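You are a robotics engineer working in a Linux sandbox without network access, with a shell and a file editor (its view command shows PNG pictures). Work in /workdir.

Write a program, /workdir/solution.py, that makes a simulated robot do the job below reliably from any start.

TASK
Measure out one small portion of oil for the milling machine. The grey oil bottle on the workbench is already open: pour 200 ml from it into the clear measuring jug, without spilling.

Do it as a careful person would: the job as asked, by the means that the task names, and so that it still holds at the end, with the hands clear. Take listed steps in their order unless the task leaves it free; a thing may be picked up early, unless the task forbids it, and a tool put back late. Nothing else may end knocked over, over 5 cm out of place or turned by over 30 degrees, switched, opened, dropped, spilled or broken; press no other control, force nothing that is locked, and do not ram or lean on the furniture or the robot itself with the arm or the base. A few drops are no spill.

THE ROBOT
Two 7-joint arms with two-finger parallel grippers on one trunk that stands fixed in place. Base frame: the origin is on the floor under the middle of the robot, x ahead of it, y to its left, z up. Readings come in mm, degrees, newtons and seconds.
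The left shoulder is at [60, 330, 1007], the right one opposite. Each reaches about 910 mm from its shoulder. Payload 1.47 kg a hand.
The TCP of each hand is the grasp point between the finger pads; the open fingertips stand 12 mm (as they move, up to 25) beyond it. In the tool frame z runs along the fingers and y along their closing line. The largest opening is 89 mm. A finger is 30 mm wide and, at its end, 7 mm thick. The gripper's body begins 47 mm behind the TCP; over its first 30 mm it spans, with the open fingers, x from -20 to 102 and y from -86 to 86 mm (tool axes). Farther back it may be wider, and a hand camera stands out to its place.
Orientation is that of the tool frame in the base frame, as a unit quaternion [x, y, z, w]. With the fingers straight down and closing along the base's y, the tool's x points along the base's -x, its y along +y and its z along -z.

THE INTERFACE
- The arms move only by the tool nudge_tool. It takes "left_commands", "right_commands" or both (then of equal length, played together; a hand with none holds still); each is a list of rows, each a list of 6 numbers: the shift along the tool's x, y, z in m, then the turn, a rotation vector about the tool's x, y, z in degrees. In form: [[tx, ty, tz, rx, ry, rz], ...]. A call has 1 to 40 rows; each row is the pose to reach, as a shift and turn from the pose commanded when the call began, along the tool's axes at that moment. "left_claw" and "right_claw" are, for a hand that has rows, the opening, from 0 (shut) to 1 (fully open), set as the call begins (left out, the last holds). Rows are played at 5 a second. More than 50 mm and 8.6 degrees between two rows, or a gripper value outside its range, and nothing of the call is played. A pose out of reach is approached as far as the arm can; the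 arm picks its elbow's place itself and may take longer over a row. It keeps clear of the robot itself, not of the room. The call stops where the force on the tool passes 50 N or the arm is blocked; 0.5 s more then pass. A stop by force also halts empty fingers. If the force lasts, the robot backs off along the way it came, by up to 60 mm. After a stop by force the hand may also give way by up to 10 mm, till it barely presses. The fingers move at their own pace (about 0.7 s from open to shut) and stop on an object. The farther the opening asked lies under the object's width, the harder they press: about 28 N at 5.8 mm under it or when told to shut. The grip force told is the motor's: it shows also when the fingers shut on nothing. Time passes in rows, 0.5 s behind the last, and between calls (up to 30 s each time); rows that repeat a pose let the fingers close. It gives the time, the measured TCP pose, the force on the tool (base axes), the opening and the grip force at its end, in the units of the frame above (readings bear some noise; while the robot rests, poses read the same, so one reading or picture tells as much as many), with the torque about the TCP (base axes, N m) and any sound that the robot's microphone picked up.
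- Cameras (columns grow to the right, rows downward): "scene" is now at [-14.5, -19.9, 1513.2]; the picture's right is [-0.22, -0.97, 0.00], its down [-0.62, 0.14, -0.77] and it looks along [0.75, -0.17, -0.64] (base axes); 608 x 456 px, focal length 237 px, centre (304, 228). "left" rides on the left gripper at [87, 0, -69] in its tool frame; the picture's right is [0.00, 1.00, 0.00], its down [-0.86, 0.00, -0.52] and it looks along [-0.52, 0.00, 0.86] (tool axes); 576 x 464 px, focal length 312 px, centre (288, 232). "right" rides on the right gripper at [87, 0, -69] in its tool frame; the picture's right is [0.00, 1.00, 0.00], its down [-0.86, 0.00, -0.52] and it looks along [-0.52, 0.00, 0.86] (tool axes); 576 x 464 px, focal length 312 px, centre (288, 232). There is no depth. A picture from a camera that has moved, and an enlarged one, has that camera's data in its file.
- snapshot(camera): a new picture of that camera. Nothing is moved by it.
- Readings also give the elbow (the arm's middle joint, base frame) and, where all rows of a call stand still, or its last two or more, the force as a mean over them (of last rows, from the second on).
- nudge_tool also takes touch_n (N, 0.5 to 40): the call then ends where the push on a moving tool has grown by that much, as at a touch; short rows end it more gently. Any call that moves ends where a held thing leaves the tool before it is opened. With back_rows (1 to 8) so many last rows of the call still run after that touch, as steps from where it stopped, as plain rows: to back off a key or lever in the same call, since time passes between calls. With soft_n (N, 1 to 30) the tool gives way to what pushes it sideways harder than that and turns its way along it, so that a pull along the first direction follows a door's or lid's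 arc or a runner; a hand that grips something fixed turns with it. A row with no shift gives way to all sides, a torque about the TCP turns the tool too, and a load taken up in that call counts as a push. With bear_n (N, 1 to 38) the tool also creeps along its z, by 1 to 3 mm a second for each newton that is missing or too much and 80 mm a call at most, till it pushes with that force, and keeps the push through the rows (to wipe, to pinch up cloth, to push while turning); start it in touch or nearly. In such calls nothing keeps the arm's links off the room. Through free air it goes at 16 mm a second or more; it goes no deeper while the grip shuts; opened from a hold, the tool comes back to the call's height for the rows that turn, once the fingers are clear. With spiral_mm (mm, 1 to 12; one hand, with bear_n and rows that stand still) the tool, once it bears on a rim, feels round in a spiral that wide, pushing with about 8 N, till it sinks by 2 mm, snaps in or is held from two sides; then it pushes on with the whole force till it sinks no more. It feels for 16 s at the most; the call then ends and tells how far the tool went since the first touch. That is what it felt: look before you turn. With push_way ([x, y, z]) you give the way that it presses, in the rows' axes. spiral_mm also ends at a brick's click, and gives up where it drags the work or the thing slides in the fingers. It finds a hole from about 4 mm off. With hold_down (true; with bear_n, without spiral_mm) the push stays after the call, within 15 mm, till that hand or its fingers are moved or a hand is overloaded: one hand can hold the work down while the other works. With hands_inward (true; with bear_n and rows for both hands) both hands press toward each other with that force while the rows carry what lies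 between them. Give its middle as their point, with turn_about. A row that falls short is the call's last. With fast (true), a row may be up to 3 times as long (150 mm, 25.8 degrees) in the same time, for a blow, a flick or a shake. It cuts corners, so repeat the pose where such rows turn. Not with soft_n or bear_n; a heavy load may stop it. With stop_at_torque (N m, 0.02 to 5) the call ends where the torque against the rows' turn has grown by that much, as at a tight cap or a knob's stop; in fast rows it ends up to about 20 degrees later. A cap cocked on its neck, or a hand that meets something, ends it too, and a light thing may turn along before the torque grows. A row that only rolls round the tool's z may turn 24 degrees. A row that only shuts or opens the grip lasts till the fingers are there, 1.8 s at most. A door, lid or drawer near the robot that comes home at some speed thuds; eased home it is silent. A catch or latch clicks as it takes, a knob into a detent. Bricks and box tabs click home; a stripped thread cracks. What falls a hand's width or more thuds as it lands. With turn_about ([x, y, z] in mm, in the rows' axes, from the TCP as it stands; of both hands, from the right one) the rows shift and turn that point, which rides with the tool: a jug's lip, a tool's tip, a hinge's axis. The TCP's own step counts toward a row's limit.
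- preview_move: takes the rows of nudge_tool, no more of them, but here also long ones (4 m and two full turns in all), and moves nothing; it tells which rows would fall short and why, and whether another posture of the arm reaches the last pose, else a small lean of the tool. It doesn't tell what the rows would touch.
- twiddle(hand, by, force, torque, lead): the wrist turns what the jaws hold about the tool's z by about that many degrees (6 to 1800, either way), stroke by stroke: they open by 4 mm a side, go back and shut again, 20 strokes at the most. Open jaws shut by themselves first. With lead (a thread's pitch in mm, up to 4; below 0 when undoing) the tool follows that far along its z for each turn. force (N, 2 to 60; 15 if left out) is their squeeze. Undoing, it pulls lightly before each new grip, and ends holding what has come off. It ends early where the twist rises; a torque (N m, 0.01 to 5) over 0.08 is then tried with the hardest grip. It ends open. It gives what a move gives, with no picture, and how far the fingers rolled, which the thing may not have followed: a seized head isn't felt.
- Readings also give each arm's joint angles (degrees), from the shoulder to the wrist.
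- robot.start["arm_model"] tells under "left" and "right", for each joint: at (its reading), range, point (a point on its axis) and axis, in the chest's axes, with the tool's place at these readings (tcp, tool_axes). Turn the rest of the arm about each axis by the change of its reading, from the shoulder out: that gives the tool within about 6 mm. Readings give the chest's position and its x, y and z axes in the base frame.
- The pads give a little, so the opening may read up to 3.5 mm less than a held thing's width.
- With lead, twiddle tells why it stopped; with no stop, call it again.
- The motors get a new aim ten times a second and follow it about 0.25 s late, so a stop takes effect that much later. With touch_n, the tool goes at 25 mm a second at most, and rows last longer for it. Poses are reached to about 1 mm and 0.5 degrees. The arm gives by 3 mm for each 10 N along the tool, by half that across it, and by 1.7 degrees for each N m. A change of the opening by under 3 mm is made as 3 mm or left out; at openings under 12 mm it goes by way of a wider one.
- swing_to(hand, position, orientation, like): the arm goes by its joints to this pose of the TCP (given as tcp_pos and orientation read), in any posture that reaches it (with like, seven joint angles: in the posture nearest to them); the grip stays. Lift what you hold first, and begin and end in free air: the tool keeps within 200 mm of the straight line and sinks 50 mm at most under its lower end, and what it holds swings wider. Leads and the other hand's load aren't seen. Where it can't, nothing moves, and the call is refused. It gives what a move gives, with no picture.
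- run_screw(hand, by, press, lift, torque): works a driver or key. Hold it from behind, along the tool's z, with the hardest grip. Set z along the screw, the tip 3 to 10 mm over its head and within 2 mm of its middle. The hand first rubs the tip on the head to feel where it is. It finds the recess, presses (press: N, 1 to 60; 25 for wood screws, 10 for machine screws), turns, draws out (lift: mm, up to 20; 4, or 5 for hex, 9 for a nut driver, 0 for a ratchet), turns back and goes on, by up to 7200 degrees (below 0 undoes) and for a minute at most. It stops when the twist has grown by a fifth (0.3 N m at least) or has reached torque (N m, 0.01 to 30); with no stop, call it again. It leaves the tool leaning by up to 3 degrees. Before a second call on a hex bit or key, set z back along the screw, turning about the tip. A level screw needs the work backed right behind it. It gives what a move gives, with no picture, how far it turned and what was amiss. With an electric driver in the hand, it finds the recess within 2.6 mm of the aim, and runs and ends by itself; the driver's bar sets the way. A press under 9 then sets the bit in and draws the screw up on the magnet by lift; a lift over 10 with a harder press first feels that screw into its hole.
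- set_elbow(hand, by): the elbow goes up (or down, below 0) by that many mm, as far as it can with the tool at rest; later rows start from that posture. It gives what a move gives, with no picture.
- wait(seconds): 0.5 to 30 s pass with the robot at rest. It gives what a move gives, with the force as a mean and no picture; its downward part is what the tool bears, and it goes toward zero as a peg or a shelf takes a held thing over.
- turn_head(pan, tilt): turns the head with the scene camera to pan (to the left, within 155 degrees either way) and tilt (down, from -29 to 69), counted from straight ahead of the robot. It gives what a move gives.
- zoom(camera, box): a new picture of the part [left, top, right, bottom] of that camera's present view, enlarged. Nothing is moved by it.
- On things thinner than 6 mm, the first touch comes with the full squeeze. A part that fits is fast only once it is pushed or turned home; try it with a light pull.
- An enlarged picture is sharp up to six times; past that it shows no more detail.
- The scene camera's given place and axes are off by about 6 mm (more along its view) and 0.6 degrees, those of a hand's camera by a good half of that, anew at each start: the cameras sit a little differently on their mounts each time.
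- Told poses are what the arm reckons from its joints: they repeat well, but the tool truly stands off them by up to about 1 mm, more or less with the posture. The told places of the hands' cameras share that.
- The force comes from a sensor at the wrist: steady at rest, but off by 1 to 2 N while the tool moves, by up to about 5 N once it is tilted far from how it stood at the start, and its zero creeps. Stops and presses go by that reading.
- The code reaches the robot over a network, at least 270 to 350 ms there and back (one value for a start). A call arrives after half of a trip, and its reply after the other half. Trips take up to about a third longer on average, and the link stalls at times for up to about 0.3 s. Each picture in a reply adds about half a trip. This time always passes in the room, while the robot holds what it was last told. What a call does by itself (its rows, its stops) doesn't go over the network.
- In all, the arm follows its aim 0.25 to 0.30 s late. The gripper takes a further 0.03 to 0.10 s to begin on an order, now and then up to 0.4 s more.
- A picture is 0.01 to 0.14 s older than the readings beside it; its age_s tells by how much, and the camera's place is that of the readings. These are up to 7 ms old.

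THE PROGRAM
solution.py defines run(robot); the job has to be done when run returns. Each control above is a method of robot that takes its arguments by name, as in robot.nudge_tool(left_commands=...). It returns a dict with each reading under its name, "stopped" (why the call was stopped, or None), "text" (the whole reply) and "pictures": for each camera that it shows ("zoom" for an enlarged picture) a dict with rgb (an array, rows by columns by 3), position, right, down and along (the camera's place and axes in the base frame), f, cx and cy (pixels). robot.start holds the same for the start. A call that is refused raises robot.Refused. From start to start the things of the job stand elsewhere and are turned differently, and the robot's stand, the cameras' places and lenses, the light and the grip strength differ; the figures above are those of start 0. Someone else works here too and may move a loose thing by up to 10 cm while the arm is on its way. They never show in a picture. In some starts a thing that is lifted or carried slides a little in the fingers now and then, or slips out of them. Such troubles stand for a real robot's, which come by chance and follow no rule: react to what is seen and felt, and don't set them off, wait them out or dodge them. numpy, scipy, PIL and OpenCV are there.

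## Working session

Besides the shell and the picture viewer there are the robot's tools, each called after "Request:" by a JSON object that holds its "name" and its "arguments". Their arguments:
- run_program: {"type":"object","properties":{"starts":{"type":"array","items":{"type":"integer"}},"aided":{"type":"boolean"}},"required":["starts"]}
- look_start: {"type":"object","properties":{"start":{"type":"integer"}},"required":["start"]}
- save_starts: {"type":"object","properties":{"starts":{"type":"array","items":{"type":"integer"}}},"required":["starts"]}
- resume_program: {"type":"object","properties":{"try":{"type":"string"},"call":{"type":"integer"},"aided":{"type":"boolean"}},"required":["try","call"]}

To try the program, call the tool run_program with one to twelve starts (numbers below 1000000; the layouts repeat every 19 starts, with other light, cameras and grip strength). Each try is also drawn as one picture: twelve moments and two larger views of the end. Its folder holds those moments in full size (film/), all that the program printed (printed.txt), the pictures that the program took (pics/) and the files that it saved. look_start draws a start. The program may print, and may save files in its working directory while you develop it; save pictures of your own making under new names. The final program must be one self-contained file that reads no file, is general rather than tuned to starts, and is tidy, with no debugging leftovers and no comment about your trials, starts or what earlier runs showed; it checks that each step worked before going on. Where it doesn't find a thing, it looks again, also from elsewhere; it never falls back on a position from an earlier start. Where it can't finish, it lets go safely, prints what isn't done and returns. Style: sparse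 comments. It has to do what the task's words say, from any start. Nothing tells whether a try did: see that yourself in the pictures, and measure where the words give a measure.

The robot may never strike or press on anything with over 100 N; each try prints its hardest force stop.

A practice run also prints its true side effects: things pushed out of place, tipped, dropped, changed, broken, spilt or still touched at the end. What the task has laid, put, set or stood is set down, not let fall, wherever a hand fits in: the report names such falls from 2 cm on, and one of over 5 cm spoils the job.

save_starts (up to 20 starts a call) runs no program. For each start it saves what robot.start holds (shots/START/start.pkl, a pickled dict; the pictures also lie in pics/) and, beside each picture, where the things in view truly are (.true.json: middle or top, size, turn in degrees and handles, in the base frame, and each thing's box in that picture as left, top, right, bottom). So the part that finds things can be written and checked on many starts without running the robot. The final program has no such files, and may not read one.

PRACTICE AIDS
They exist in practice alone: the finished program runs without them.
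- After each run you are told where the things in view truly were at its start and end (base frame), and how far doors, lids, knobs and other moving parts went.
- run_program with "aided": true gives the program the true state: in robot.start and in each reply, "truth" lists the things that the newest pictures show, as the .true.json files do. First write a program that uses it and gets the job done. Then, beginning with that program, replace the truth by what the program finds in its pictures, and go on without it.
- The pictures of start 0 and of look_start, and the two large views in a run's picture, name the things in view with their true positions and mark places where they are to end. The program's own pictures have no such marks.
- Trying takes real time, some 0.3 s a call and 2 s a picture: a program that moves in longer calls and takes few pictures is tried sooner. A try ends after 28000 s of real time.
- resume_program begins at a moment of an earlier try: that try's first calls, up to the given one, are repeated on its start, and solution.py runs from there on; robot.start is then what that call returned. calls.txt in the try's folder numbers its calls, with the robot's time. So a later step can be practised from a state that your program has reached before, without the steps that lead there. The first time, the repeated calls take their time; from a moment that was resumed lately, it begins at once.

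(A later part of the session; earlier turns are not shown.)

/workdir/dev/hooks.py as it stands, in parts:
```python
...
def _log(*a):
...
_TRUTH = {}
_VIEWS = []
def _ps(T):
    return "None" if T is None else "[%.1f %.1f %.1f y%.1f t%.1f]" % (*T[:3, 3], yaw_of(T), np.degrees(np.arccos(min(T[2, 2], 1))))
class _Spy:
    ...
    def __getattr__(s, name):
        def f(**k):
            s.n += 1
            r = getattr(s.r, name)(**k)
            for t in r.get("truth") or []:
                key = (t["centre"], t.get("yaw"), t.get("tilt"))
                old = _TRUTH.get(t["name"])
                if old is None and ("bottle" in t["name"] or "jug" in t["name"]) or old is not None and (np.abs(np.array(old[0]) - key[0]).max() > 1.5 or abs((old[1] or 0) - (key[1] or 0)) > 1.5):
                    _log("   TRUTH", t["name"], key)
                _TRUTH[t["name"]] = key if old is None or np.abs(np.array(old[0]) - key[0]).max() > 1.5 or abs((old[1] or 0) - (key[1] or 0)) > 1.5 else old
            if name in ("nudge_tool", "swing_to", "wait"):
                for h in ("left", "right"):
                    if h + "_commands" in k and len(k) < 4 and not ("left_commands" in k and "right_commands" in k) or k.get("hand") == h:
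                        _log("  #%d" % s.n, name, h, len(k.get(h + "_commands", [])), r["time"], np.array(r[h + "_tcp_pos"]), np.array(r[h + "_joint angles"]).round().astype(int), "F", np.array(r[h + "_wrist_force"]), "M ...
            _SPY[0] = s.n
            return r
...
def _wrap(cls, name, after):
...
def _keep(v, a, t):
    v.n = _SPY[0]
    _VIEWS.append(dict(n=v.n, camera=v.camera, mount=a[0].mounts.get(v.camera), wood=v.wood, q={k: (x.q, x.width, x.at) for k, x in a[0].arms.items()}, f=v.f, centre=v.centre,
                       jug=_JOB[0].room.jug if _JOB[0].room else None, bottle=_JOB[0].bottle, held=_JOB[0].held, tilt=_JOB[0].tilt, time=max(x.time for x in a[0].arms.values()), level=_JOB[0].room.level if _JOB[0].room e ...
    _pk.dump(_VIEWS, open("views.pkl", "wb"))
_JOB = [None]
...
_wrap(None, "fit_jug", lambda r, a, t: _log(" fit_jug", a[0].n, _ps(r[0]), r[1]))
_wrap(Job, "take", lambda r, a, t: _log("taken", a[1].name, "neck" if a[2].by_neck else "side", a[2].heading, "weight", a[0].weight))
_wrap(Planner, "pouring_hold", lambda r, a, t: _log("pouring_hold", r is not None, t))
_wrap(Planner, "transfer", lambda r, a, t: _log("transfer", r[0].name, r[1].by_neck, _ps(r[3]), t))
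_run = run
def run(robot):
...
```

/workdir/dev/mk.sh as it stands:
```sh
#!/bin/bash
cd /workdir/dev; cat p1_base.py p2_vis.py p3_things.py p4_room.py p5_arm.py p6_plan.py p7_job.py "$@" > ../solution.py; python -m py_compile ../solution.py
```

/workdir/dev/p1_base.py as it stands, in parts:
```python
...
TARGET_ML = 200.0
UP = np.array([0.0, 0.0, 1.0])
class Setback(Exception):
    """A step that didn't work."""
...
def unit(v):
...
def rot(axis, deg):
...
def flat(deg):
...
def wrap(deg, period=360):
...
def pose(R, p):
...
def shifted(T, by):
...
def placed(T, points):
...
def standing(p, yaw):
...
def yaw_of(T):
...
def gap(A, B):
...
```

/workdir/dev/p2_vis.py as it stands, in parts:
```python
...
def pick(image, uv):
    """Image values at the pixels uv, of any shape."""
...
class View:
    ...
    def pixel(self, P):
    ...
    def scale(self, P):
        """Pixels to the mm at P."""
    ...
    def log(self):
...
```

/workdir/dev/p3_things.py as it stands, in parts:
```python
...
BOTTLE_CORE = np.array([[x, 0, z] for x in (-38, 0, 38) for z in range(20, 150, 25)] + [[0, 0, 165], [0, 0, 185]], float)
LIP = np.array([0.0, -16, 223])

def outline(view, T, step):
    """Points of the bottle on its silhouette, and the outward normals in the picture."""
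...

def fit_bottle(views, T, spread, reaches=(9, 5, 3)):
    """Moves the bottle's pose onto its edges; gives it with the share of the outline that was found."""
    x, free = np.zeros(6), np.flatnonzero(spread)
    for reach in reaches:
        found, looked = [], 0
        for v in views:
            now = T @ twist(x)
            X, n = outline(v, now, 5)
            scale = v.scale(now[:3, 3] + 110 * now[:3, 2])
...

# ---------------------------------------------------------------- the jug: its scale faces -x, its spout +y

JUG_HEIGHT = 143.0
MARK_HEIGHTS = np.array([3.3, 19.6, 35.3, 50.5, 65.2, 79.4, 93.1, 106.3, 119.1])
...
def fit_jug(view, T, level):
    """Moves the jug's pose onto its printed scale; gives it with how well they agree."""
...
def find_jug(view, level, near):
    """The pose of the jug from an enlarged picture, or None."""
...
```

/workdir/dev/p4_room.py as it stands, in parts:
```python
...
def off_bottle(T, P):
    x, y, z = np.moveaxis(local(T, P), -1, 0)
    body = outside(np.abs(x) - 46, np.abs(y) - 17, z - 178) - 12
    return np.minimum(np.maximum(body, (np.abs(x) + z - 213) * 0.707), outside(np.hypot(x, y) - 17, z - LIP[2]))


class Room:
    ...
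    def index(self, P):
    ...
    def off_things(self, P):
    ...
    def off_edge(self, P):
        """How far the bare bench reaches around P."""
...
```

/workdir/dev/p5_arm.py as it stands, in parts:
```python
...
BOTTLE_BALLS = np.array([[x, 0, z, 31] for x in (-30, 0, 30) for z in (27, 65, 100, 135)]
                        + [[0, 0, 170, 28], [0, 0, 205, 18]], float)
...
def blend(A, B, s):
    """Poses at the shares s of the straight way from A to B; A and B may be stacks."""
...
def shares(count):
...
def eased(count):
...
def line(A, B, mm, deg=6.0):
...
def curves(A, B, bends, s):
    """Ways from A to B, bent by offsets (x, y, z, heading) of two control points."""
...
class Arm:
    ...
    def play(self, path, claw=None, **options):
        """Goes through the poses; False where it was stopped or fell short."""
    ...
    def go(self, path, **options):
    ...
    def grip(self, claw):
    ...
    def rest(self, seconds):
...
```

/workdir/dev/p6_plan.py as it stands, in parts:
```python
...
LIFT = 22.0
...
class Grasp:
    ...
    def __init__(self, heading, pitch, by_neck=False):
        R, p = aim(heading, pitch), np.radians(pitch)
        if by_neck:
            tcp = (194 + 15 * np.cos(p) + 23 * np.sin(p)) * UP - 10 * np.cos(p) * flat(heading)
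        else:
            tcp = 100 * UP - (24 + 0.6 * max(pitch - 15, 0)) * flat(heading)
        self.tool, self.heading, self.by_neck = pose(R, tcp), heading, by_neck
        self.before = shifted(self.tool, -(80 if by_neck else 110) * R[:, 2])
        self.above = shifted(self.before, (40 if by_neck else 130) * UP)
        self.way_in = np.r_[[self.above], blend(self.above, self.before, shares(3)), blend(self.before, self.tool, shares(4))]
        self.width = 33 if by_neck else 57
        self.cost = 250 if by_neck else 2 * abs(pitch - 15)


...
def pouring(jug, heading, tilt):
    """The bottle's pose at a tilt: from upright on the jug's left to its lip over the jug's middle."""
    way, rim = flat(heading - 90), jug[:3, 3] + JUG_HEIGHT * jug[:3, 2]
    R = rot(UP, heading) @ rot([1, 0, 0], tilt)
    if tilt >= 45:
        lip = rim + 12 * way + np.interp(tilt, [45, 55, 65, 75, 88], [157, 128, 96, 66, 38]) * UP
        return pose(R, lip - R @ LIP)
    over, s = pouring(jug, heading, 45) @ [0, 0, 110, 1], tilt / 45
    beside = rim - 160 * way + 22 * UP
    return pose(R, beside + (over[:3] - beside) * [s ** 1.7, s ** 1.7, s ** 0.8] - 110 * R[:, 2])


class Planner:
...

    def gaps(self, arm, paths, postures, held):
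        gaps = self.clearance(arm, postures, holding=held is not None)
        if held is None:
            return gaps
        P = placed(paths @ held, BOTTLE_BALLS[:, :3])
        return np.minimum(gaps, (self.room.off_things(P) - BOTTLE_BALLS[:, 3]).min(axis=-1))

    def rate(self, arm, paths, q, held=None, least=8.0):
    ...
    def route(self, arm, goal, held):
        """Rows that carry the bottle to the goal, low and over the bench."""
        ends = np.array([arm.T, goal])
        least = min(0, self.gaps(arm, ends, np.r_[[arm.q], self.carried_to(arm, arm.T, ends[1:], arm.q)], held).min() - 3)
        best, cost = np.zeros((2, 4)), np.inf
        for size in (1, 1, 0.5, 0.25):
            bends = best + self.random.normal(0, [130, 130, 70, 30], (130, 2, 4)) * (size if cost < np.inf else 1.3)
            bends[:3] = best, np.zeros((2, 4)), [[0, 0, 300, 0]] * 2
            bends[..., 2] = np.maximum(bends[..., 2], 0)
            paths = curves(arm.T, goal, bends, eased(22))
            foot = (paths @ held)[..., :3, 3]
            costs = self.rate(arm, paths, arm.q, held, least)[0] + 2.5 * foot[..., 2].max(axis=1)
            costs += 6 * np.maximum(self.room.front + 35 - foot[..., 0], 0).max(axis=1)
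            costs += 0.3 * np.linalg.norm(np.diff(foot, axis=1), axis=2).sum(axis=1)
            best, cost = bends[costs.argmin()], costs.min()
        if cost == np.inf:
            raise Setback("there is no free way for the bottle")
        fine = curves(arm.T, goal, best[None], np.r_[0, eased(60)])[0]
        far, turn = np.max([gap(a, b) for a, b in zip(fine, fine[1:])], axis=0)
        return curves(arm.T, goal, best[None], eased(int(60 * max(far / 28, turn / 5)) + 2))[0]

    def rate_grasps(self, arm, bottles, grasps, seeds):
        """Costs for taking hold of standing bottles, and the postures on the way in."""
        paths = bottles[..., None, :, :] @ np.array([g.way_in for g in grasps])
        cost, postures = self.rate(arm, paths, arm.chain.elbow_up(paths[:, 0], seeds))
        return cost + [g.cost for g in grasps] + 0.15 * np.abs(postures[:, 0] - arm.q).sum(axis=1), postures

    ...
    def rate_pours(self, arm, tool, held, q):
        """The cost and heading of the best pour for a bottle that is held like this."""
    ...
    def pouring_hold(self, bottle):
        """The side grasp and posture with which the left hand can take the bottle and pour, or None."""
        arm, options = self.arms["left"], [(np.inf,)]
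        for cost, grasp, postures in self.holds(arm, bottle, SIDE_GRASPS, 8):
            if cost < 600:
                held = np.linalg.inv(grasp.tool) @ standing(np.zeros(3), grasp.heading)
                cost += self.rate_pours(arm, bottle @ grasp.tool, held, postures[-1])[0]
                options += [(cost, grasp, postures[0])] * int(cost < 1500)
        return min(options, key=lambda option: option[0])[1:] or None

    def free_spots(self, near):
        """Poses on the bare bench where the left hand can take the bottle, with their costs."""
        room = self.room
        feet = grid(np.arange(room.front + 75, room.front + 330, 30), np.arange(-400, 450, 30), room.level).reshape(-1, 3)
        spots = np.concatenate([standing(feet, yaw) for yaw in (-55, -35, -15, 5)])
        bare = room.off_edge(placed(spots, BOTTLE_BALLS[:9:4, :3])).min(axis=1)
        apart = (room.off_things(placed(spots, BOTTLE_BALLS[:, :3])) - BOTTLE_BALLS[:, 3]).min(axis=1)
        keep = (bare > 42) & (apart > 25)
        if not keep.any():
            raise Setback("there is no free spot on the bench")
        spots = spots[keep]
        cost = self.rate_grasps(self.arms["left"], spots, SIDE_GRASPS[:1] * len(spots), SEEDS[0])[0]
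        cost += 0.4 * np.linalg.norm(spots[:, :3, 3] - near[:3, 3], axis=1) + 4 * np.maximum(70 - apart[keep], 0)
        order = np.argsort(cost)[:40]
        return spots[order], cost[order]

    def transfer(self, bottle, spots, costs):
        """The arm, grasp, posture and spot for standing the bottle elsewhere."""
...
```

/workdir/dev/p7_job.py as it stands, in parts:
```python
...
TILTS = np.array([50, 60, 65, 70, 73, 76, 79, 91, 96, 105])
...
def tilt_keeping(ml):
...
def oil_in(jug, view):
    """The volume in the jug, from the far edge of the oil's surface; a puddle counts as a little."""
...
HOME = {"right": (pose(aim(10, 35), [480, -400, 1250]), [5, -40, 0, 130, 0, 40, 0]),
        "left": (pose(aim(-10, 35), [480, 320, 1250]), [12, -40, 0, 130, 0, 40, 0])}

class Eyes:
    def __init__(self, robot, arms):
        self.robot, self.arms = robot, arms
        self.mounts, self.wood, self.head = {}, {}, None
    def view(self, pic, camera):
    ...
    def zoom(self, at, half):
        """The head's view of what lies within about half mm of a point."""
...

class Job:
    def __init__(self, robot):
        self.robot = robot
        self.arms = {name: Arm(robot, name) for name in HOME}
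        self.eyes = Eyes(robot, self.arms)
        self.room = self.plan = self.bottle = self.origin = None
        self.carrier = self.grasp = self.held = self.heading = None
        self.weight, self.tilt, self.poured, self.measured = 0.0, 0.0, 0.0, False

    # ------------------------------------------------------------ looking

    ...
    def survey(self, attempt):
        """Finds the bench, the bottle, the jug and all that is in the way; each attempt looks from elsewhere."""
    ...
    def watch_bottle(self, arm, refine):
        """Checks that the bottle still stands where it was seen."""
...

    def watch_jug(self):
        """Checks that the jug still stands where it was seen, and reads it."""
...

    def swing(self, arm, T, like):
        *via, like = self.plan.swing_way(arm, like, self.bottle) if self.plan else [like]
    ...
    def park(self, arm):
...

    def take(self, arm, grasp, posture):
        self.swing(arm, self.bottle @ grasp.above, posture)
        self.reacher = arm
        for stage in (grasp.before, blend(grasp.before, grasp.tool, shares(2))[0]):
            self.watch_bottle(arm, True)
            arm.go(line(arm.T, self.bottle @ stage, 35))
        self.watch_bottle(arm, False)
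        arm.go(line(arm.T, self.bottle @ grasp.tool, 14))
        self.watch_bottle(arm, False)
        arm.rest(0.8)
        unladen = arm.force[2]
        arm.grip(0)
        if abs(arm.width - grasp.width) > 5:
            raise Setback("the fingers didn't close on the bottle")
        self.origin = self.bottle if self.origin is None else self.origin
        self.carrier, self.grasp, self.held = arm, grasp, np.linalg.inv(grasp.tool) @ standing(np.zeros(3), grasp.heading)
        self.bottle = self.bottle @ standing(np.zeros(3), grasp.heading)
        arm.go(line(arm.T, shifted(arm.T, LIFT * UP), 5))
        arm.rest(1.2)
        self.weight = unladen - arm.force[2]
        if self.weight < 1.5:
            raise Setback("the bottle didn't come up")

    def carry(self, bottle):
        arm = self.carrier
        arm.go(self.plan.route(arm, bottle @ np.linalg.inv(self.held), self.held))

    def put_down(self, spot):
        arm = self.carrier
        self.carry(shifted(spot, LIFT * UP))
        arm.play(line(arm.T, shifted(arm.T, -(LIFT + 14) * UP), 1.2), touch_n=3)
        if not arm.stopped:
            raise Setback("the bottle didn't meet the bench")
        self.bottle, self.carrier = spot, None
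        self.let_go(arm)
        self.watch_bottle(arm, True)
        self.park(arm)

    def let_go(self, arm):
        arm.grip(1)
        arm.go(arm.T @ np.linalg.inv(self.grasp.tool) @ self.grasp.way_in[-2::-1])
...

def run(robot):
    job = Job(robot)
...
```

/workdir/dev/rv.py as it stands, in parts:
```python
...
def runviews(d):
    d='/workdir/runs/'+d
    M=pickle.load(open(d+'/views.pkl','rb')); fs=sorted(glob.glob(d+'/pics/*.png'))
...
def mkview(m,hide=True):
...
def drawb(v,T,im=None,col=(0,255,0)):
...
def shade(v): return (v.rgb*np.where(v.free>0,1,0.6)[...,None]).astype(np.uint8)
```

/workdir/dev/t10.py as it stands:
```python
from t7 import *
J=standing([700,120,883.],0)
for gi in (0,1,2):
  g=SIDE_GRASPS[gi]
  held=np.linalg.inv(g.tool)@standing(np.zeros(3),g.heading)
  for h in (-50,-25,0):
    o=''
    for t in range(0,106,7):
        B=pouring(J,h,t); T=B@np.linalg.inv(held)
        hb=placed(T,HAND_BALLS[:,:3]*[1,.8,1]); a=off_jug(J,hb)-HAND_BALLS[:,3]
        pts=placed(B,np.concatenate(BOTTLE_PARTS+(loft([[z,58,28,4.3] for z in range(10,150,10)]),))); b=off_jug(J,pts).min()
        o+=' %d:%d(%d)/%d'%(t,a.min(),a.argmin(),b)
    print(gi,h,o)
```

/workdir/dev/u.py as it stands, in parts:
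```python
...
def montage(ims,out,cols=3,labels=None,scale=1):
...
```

View /tmp/m.png

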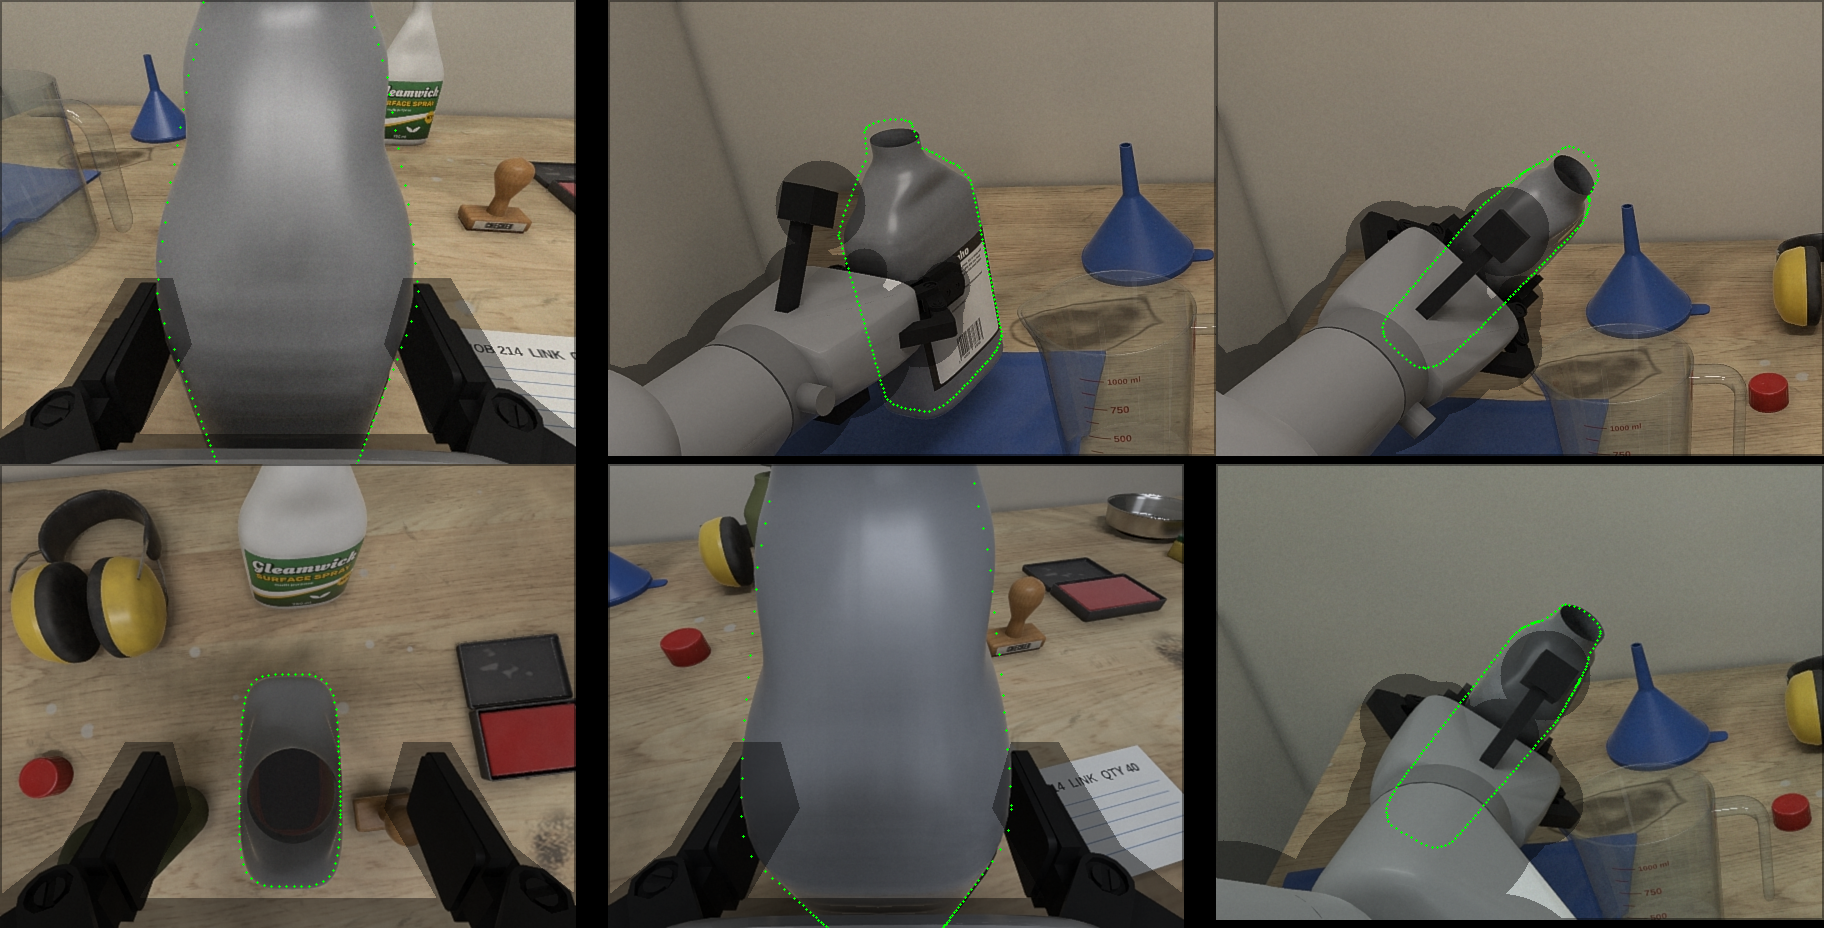

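```bash
cd /workdir/dev; python - <<'E'
s=open('p3_things.py').read()
s=s.replace('''

# ---------------------------------------------------------------- the jug''','''

def edge_strength(view, bottles):
    """How much of the outline and the mouth's rim lies on edges in the picture, for each pose."""
    T = bottles[len(bottles) // 2]
    X, n = outline(view, T, 6)
    rim = 15.5 * flat(np.arange(0, 360, 10)) + LIP[2] * UP
    around = view.pixel(placed(T, np.roll(rim, 1, axis=0))) - view.pixel(placed(T, np.roll(rim, -1, axis=0)))
    X, n = np.r_[X[X[:, 2] < 208], rim], np.r_[n[X[:, 2] < 208], unit(around[:, ::-1] * [1, -1])]
    uv, across = view.pixel(placed(bottles, X)), 1.3 * view.scale(T[:3, 3]) * n
    step = np.abs(pick(view.log, uv + across) - pick(view.log, uv - across)).max(axis=2)
    seen = pick(view.free, uv) > 250
    return (np.minimum(step / 0.2, 1) * seen).sum(axis=1) / (seen.sum(axis=1) + 15)


# ---------------------------------------------------------------- the jug''')
open('p3_things.py','w').write(s)
E
cat > t12.py <<'E'
from rv import *
import time
def slips(held,S):
    return pose(rot([0,1,0],S[:,1]),S[:,2:]*[0,1,0])@held@pose(np.eye(3),-S[:,:1]*UP)
S=np.stack(np.meshgrid(np.arange(-6,40,1.5),np.arange(-10,10.1,1),[-3,-1.5,0,1.5,3],indexing='ij'),-1); sh=S.shape[:3]; S=S.reshape(-1,3)
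ims=[]
for d in ('009_start0','009_start1','009_start2','009_start4','009_start8'):
    M=runviews(d)
    for l in open('/workdir/runs/'+d+'/log.txt'):
        if l.startswith(' fit_bottle') and int(l.split()[1]) in M and M[int(l.split()[1])]['camera']=='scene' :
            m=M[int(l.split()[1])]; v=mkview(m); t=time.time()
            B=m['q']['left'][2]@slips(m['held'],S); sc=edge_strength(v,B); k=(sc-0.002*np.abs(S[:,1])).argmax()
            print(d,m['n'],m['tilt'],S[k],sc[k].round(2),np.median(sc).round(2),'%.2f'%(time.time()-t))
            ims.append(drawb(v,B[k],shade(v))[:330,80:480]); ims[-1][:sh[0]*3,:sh[1]*3]=cv2.resize((sc.reshape(sh).max(2)*300).clip(0,255).astype(np.uint8),None,fx=3,fy=3,interpolation=0)[...,None]
montage(ims,'/tmp/m.png',4)
E
python t12.py
```

```text
009_start0 82 0.0 [ 1.5 -1.  -3. ] 0.62 0.29 0.10
009_start0 85 45 [12.  2.  0.] 0.74 0.42 0.05
009_start1 40 0.0 [0.  0.  1.5] 0.6 0.34 0.05
009_start1 43 45 [9. 3. 3.] 0.65 0.3 0.05
009_start2 114 0.0 [-1.5  1.   1.5] 0.61 0.34 0.05
009_start2 117 45 [12.   1.   1.5] 0.67 0.32 0.05
009_start4 80 0.0 [13.5  1.   3. ] 0.56 0.29 0.06
009_start4 83 45 [12.   4.   1.5] 0.6 0.23 0.06
009_start8 63 0.0 [ 7.5 -1.   1.5] 0.61 0.3 0.05
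009_start8 66 45 [15.   6.   1.5] 0.75 0.38 0.05
```

View /tmp/m.png

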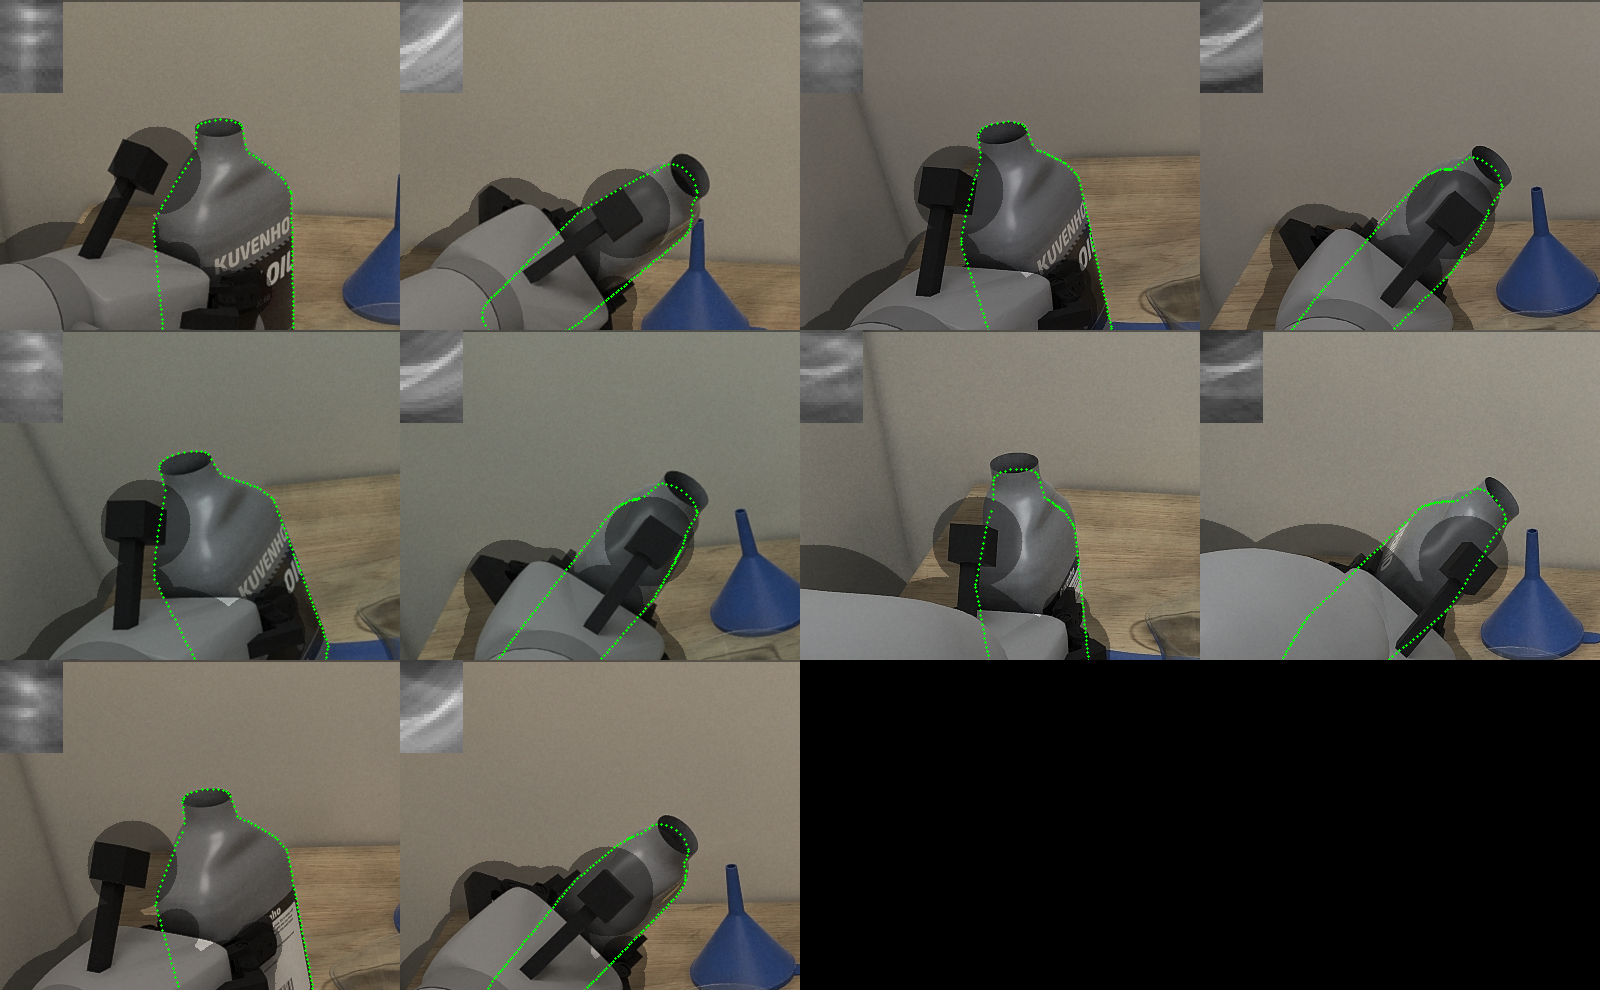

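```bash
cd /workdir/dev; sed -i 's/LIP = np.array(\[0.0, -16, 223\])/LIP = np.array([0.0, -16, 210])/' p3_things.py; sed -i 's/z - LIP\[2\]))/z - LIP[2] - 10))/' p4_room.py
sed -i 's/tcp = (194 + 15/tcp = (198 + 15/; s/lip = rim + 12 \* way/lip = rim + 5 * way/' p6_plan.py; python t12.py; python t10.py | head -3
```

```text
009_start0 82 0.0 [ 0. -1. -3.] 0.82 0.3 0.08
009_start0 85 45 [0. 1. 0.] 0.77 0.41 0.06
009_start1 40 0.0 [0.  1.  1.5] 0.84 0.34 0.05
009_start1 43 45 [-3.   4.   1.5] 0.66 0.26 0.05
009_start2 114 0.0 [-1.5  1.   1.5] 0.83 0.34 0.05
009_start2 117 45 [-3.   3.   1.5] 0.66 0.29 0.06
009_start4 80 0.0 [0. 1. 3.] 0.81 0.29 0.05
009_start4 83 45 [0. 1. 3.] 0.66 0.22 0.06
009_start8 63 0.0 [ 7.5 -2.   0. ] 0.84 0.3 0.06
009_start8 66 45 [9.  0.  1.5] 0.78 0.37 0.06
0 -50  0:45(7)/71 7:47(7)/72 14:45(7)/70 21:42(7)/66 28:39(7)/61 35:38(7)/56 42:39(7)/52 49:33(7)/53 56:22(7)/53 63:15(7)/48 70:13(7)/40 77:16(7)/31 84:21(7)/25 91:24(7)/25 98:28(6)/32 105:29(6)/36
0 -25  0:41(9)/66 7:43(9)/67 14:41(9)/64 21:39(9)/61 28:38(9)/56 35:39(9)/52 42:42(7)/49 49:36(7)/50 56:27(9)/50 63:17(9)/45 70:14(9)/38 77:15(9)/30 84:19(9)/25 91:23(9)/25 98:28(6)/32 105:29(6)/36
0 0  0:43(11)/62 7:45(11)/62 14:44(11)/60 21:42(11)/56 28:40(11)/52 35:41(11)/48 42:42(7)/45 49:36(7)/47 56:28(7)/47 63:23(7)/43 70:21(11)/36 77:21(11)/29 84:24(11)/24 91:27(6)/25 98:28(6)/32 105:29(6)/36
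```

View /tmp/m.png

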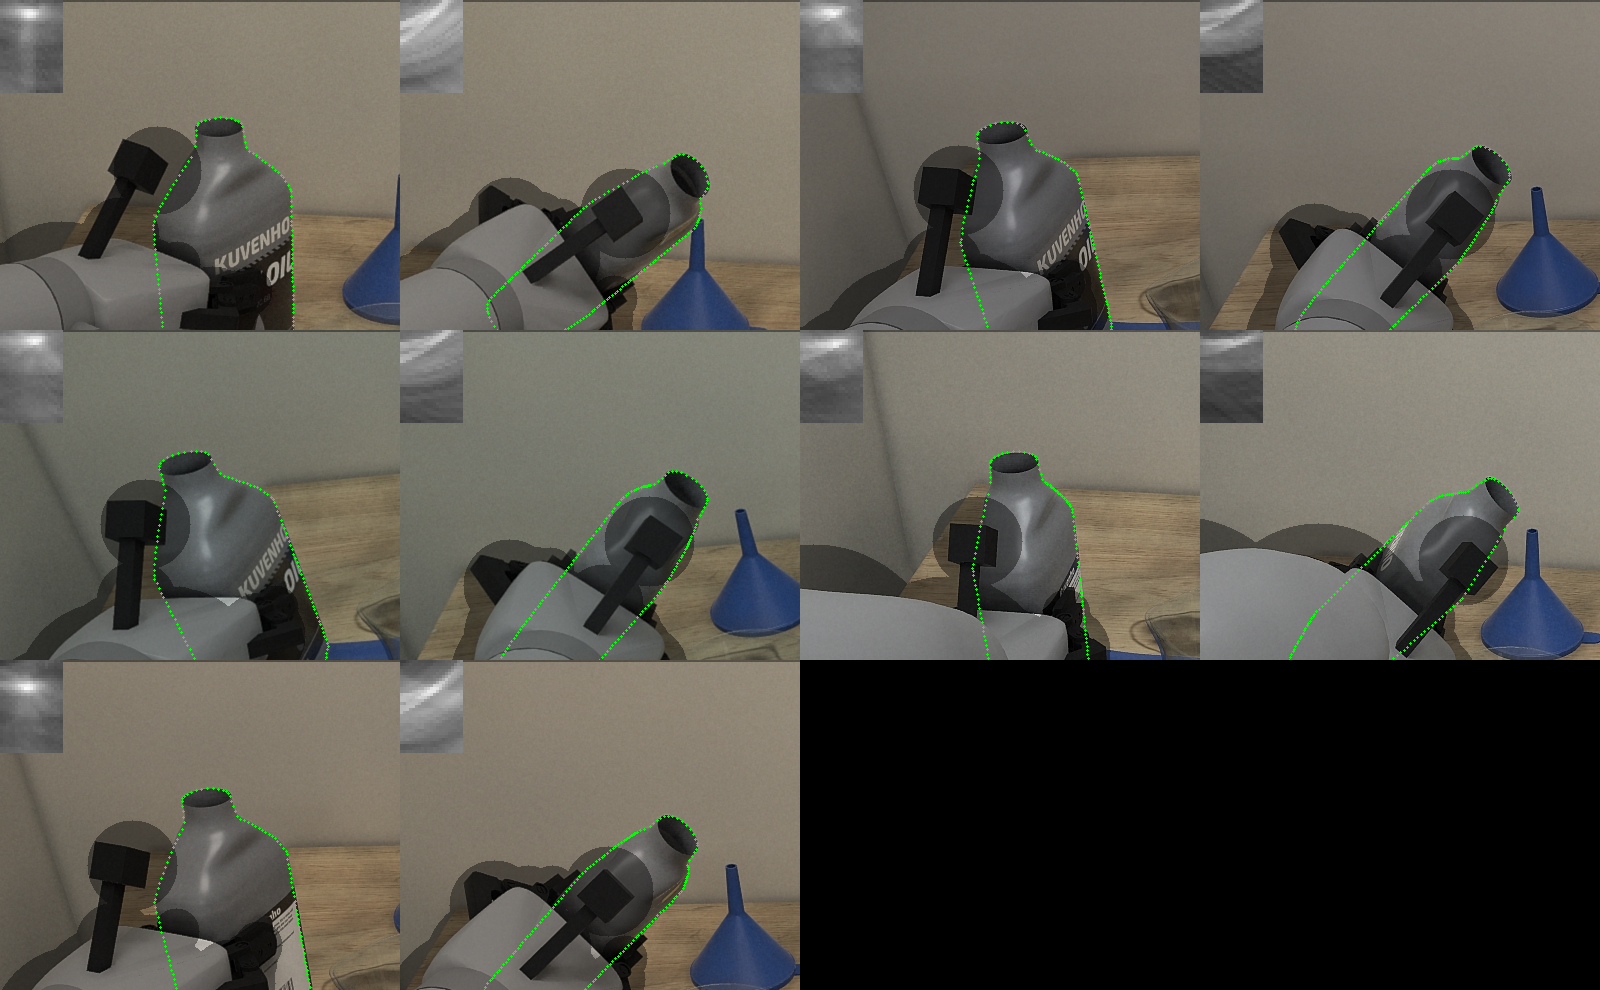

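```bash
cd /workdir/dev; python - <<'E'
s=open('p6_plan.py').read()
s=s.replace("tcp = 100 * UP - (24","tcp = 90 * UP - (24")
s=s.replace("        self.width = 33 if by_neck else 57\n","        self.width = 35 if by_neck else 57\n        self.facing = standing(np.zeros(3), heading)\n")
s=s.replace("held = np.linalg.inv(grasp.tool) @ standing(np.zeros(3), grasp.heading)","held = np.linalg.inv(grasp.tool) @ grasp.facing")
s=s.replace('"""Rows that carry the bottle to the goal, low and over the bench."""','"""Legs of poses that take the bottle to the tool\'s goal, low and over bare bench."""')
s=s.replace('''            costs += 0.3 * np.linalg.norm(np.diff(foot''','''            costs += 4 * np.maximum(45 - self.room.off_edge(foot), 0).mean(axis=1)
            costs += 0.3 * np.linalg.norm(np.diff(foot''')
old=s[s.index("        fine = curves(arm.T, goal"):s.index("    def rate_grasps")]
new='''        s = np.linspace(0, 1, 61)
        fine = curves(arm.T, goal, best[None], s)[0]
        rows = np.r_[0, np.cumsum([np.max(np.divide(gap(a, b), (18, 3.5))) + 1e-6 for a, b in zip(fine, fine[1:])])]
        count = int(rows[-1] / 11) + 1
        leg = eased(int(rows[-1] / count) + 2)
        return [curves(arm.T, goal, best[None], np.interp((k + leg) * rows[-1] / count, rows, s))[0] @ held
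                for k in range(count)]

'''
s=s.replace(old,new)
s=s.replace('''        apart = (room.off_things(placed(spots, BOTTLE_BALLS[:, :3])) - BOTTLE_BALLS[:, 3]).min(axis=1)
''','''        apart = self.room_for(spots)
''')
s=s.replace('''        if held is None:
            return gaps
        P = placed(paths @ held, BOTTLE_BALLS[:, :3])
        return np.minimum(gaps, (self.room.off_things(P) - BOTTLE_BALLS[:, 3]).min(axis=-1))
''','''        return gaps if held is None else np.minimum(gaps, self.room_for(paths @ held))
''')
s=s.replace('''    def gaps(self''','''    def room_for(self, bottles):
        return (self.room.off_things(placed(bottles, BOTTLE_BALLS[:, :3])) - BOTTLE_BALLS[:, 3]).min(axis=-1)

    def gaps(self''')
open('p6_plan.py','w').write(s)

s=open('p7_job.py').read()
head=s[:s.index("class Job:")]
head=head.replace("class Eyes:",'''class JugMoved(Setback):
    pass


class Hold:
    """The bottle in a hand, where it may slide down and pitch between the pads."""
    SLIPS = np.stack(np.meshgrid(np.arange(-4.5, 50, 1.5), np.arange(-12, 13), [-3, -1.5, 0, 1.5, 3]), -1).reshape(-1, 3)

    def __init__(self, arm, grasp):
        self.arm, self.grasp, self.slip, self.weight = arm, grasp, np.zeros(3), 0.0
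        self.held = np.linalg.inv(grasp.tool)

    def mouth(self):
        return (self.arm.at @ self.held @ np.r_[LIP, 1])[:3]

    def track(self, view):
        slips = self.SLIPS[np.all(np.abs(self.SLIPS - self.slip - [6, 0, 0]) < [16, 7, 9], axis=1)]
        down, pitch, aside = slips.T
        helds = (pose(rot([0, 1, 0], pitch), np.outer(aside, [0, 1, 0])) @ np.linalg.inv(self.grasp.tool)
                 @ pose(np.eye(3), np.outer(-down, UP)))
        strength = edge_strength(view, self.arm.at @ helds)
        k = (strength - np.abs(slips - self.slip) @ [0.004, 0.012, 0.005]).argmax()
        if strength[k] > max(0.5, np.median(strength) + 0.22):
            self.slip, self.held = slips[k], helds[k]
        return strength[k], np.median(strength)

    def move(self, bottles, **options):
        self.arm.go(bottles @ np.linalg.inv(self.held), **options)


class Eyes:''')
job='''class Job:
    def __init__(self, robot):
        self.robot = robot
        self.arms = {name: Arm(robot, name) for name in HOME}
        self.eyes = Eyes(robot, self.arms)
        self.room = self.plan = self.bottle = self.origin = None
        self.hold = self.reach = self.heading = None
        self.tilt, self.poured, self.measured = 0.0, 0.0, False

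'''+s[s.index("    # ------------------------------------------------------------ looking"):s.index("    def watch_jug")]+'''    def jug_view(self):
        return self.eyes.zoom(self.room.jug[:3, 3] + 110 * UP, 125)

    def watch_jug(self):
        """Checks, unless it's hidden, that the jug stands where it was seen; gives the picture."""
        room, view = self.room, self.jug_view()
        T, match = fit_jug(view, room.jug, room.level)
        if match > 0.78:
            room.jug = T
        elif match < 0.5:
            wider = self.eyes.zoom(room.jug[:3, 3] + 70 * UP, 200)
            T = find_jug(wider, room.level, room.jug)
            if T is not None and gap(T, room.jug)[0] > 6:
                room.jug = T
                raise JugMoved("the jug has been moved")
        return view, match

    def watch_hold(self):
        self.hold.track(self.eyes.zoom(self.hold.mouth() - 60 * UP, 150))

    # ------------------------------------------------------------ handling

'''+s[s.index("    def swing(self"):s.index("    def take(self")]+'''    def take(self, arm, grasp, posture):
        self.swing(arm, self.bottle @ grasp.above, posture)
        self.reach = arm, grasp, self.bottle
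        for stage in (grasp.before, blend(grasp.before, grasp.tool, shares(2))[0]):
            self.watch_bottle(arm, True)
            arm.go(line(arm.T, self.bottle @ stage, 35))
        self.watch_bottle(arm, False)
        arm.go(line(arm.T, self.bottle @ grasp.tool, 14))
        self.watch_bottle(arm, False)
        arm.rest(0.8)
        unladen = arm.force[2]
        arm.grip(0)
        if abs(arm.width - grasp.width) > 6:
            raise Setback("the fingers didn't close on the bottle")
        self.origin = self.bottle if self.origin is None else self.origin
        self.hold = Hold(arm, grasp)
        self.hold.move(line(self.bottle, shifted(self.bottle, LIFT * UP), 5))
        arm.rest(1.2)
        self.hold.weight = unladen - arm.force[2]
        if self.hold.weight < 1.5:
            raise Setback("the bottle didn't come up")
        self.watch_hold()

    def carry(self, bottle):
        hold = self.hold
        for leg in self.plan.route(hold.arm, bottle @ np.linalg.inv(hold.held), hold.held):
            hold.move(leg)
            self.watch_hold()
            self.watch_jug()
        self.tilt = 0.0

    def put_down(self, spot):
        hold, arm = self.hold, self.hold.arm
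        self.carry(shifted(spot, LIFT * UP))
        path = line(shifted(spot, LIFT * UP), shifted(spot, -16 * UP), 1.2)
        arm.play(path @ np.linalg.inv(hold.held), touch_n=3)
        if not arm.stopped:
            raise Setback("the bottle didn't meet the bench")
        self.bottle, self.hold, self.reach = spot, None, (arm, hold.grasp, arm.T @ np.linalg.inv(hold.grasp.tool))
        self.withdraw()
        self.watch_bottle(arm, True)
        self.park(arm)

    def withdraw(self):
        """Opens the hand and takes it out the way it went in."""
        arm, grasp, bottle = self.reach
        arm.grip(1)
        way = bottle @ grasp.way_in
        nearest = int(np.argmin([gap(T, arm.T)[0] for T in way]))
        self.reach = None
        for T in (way[min(nearest, 3)], way[0]):
            arm.go(line(arm.T, T, 30))

    def move_bottle(self, spots, costs):
        arm, grasp, posture, spot = self.plan.transfer(self.bottle, spots, costs)
        self.take(arm, grasp, posture)
        self.put_down(spot)

    # ------------------------------------------------------------ pouring

    def tip(self, tilt, step, after=0):
        """Tilts the bottle over the jug, by at most step degrees a row, after so many rows at rest."""
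        tilts = self.tilt + (tilt - self.tilt) * np.r_[np.zeros(after), shares(int(abs(tilt - self.tilt) / step) + 1)]
        self.tilt = max(self.tilt, tilt)
        self.hold.move(np.array([pouring(self.room.jug, self.heading, t) for t in tilts]) @ self.hold.grasp.facing)
        self.tilt = tilt

    def read(self):
        view = self.jug_view()
        self.hold.track(view)
        return oil_in(self.room.jug, view)

    def dose(self, content):
        """Lets oil run until the jug, with what is still on its way, holds the target."""
        arm, kept = self.hold.arm, content + 30
        history = [(arm.time, self.poured)]
        self.tip(tilt_keeping(kept), 2.5)
        first = self.poured
        while self.tilt < TILTS[-1]:
            ml = self.read()
            history.append((arm.time, ml))
            (then, before), cycle = history[max(len(history) - 3, 0)], history[-1][0] - history[-2][0]
            flow = max((ml - before) / max(arm.time - then, 1), 0)
            missing = TARGET_ML - ml - 1.6 * flow
            self.log("dose", arm.time, self.tilt, kept, ml, flow, arm.force)
            if missing < flow * cycle:
                self.tip(self.tilt - 22, 5.5, int(max(missing, 0) / max(flow, 1) / 0.2))
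                return
            wanted = np.clip(missing / 6, 6, 15)
            kept -= 30 if ml < first + 5 else np.clip(flow * cycle + 3 * (wanted - flow), -25, 35)
            self.tip(tilt_keeping(kept), 2.5)
        raise Setback("the bottle runs dry")

    def bring_to_jug(self):
        hold = self.hold
        self.watch_jug()
        cost, self.heading = self.plan.rate_pours(hold.arm, hold.arm.T, hold.held @ hold.grasp.facing, hold.arm.q)
        if cost == np.inf:
            raise Setback("the jug can't be reached with this hold")
        self.carry(pouring(self.room.jug, self.heading, 0) @ hold.grasp.facing)
        self.tip(45, 3.5)
        self.watch_hold()
        self.poured = oil_in(self.room.jug, self.watch_jug()[0])

    def pour(self):
        try:
            self.bring_to_jug()
        except JugMoved:
            self.bring_to_jug()
        self.dose((self.hold.weight - 0.6) / 0.0095)
        self.hold.arm.rest(3)
        self.poured = self.read()
        self.log("poured", self.poured)
        self.measured = True
        self.tip(45, 4)
        self.watch_hold()
        self.tip(0, 4)
        self.watch_hold()

    # ------------------------------------------------------------ the whole

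    def work(self, attempt):
        for arm in self.arms.values():
            self.park(arm)
        self.survey(attempt)
        if not self.measured:
            hold = self.plan.pouring_hold(self.bottle)
            if hold is None:
                self.move_bottle(*self.plan.free_spots(self.bottle))
                hold = self.plan.pouring_hold(self.bottle)
            if hold is None:
                raise Setback("the bottle can't be held for pouring")
            self.take(self.arms["left"], *hold)
            self.pour()
            self.put_down(self.bottle)
            self.log("final", oil_in(self.room.jug, self.watch_jug()[0]))
        if gap(self.bottle, self.origin)[0] > 20 or abs(wrap(yaw_of(self.bottle) - yaw_of(self.origin), 180)) > 15:
            self.move_bottle(self.origin[None], np.zeros(1))

    def recover(self):
        hold = self.hold
        if hold and hold.arm.width > hold.grasp.width - 8:
            if self.tilt > 45:
                self.tip(45, 5)
            self.put_down(self.bottle)
        elif hold:
            self.hold, self.reach = None, (hold.arm, hold.grasp, hold.arm.T @ np.linalg.inv(hold.grasp.tool))
        if self.reach:
            self.withdraw()


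'''+s[s.index("def run(robot)"):]
open('p7_job.py','w').write(head+job)

s=open('hooks.py').read()
s=s.replace("held=_JOB[0].held,","held=_JOB[0].hold and _JOB[0].hold.held, grasp=_JOB[0].hold and _JOB[0].hold.grasp.tool,")
s=s.replace("a[0].weight))","a[0].hold.weight))")
s=s.replace("_run = run","""_wrap(Hold, "track", lambda r, a, t: _log(" track", a[1].n, a[0].slip, *r, (a[0].arm.at @ a[0].held @ [0, 0, 111.5, 1])[:3], _NOW.get("way oil bottle")))
_run = run""")
s=s.replace("_VIEWS = []","_VIEWS = []\n_NOW = {}").replace('''                old = _TRUTH.get(t["name"])
''','''                old = _TRUTH.get(t["name"]); _NOW[t["name"]] = key
                if t["name"] == "way oil bottle" and _JOB[0] and _JOB[0].hold: continue
''')
open('hooks.py','w').write(s)
E
./mk.sh hooks.py
```

```text
(no output)
```

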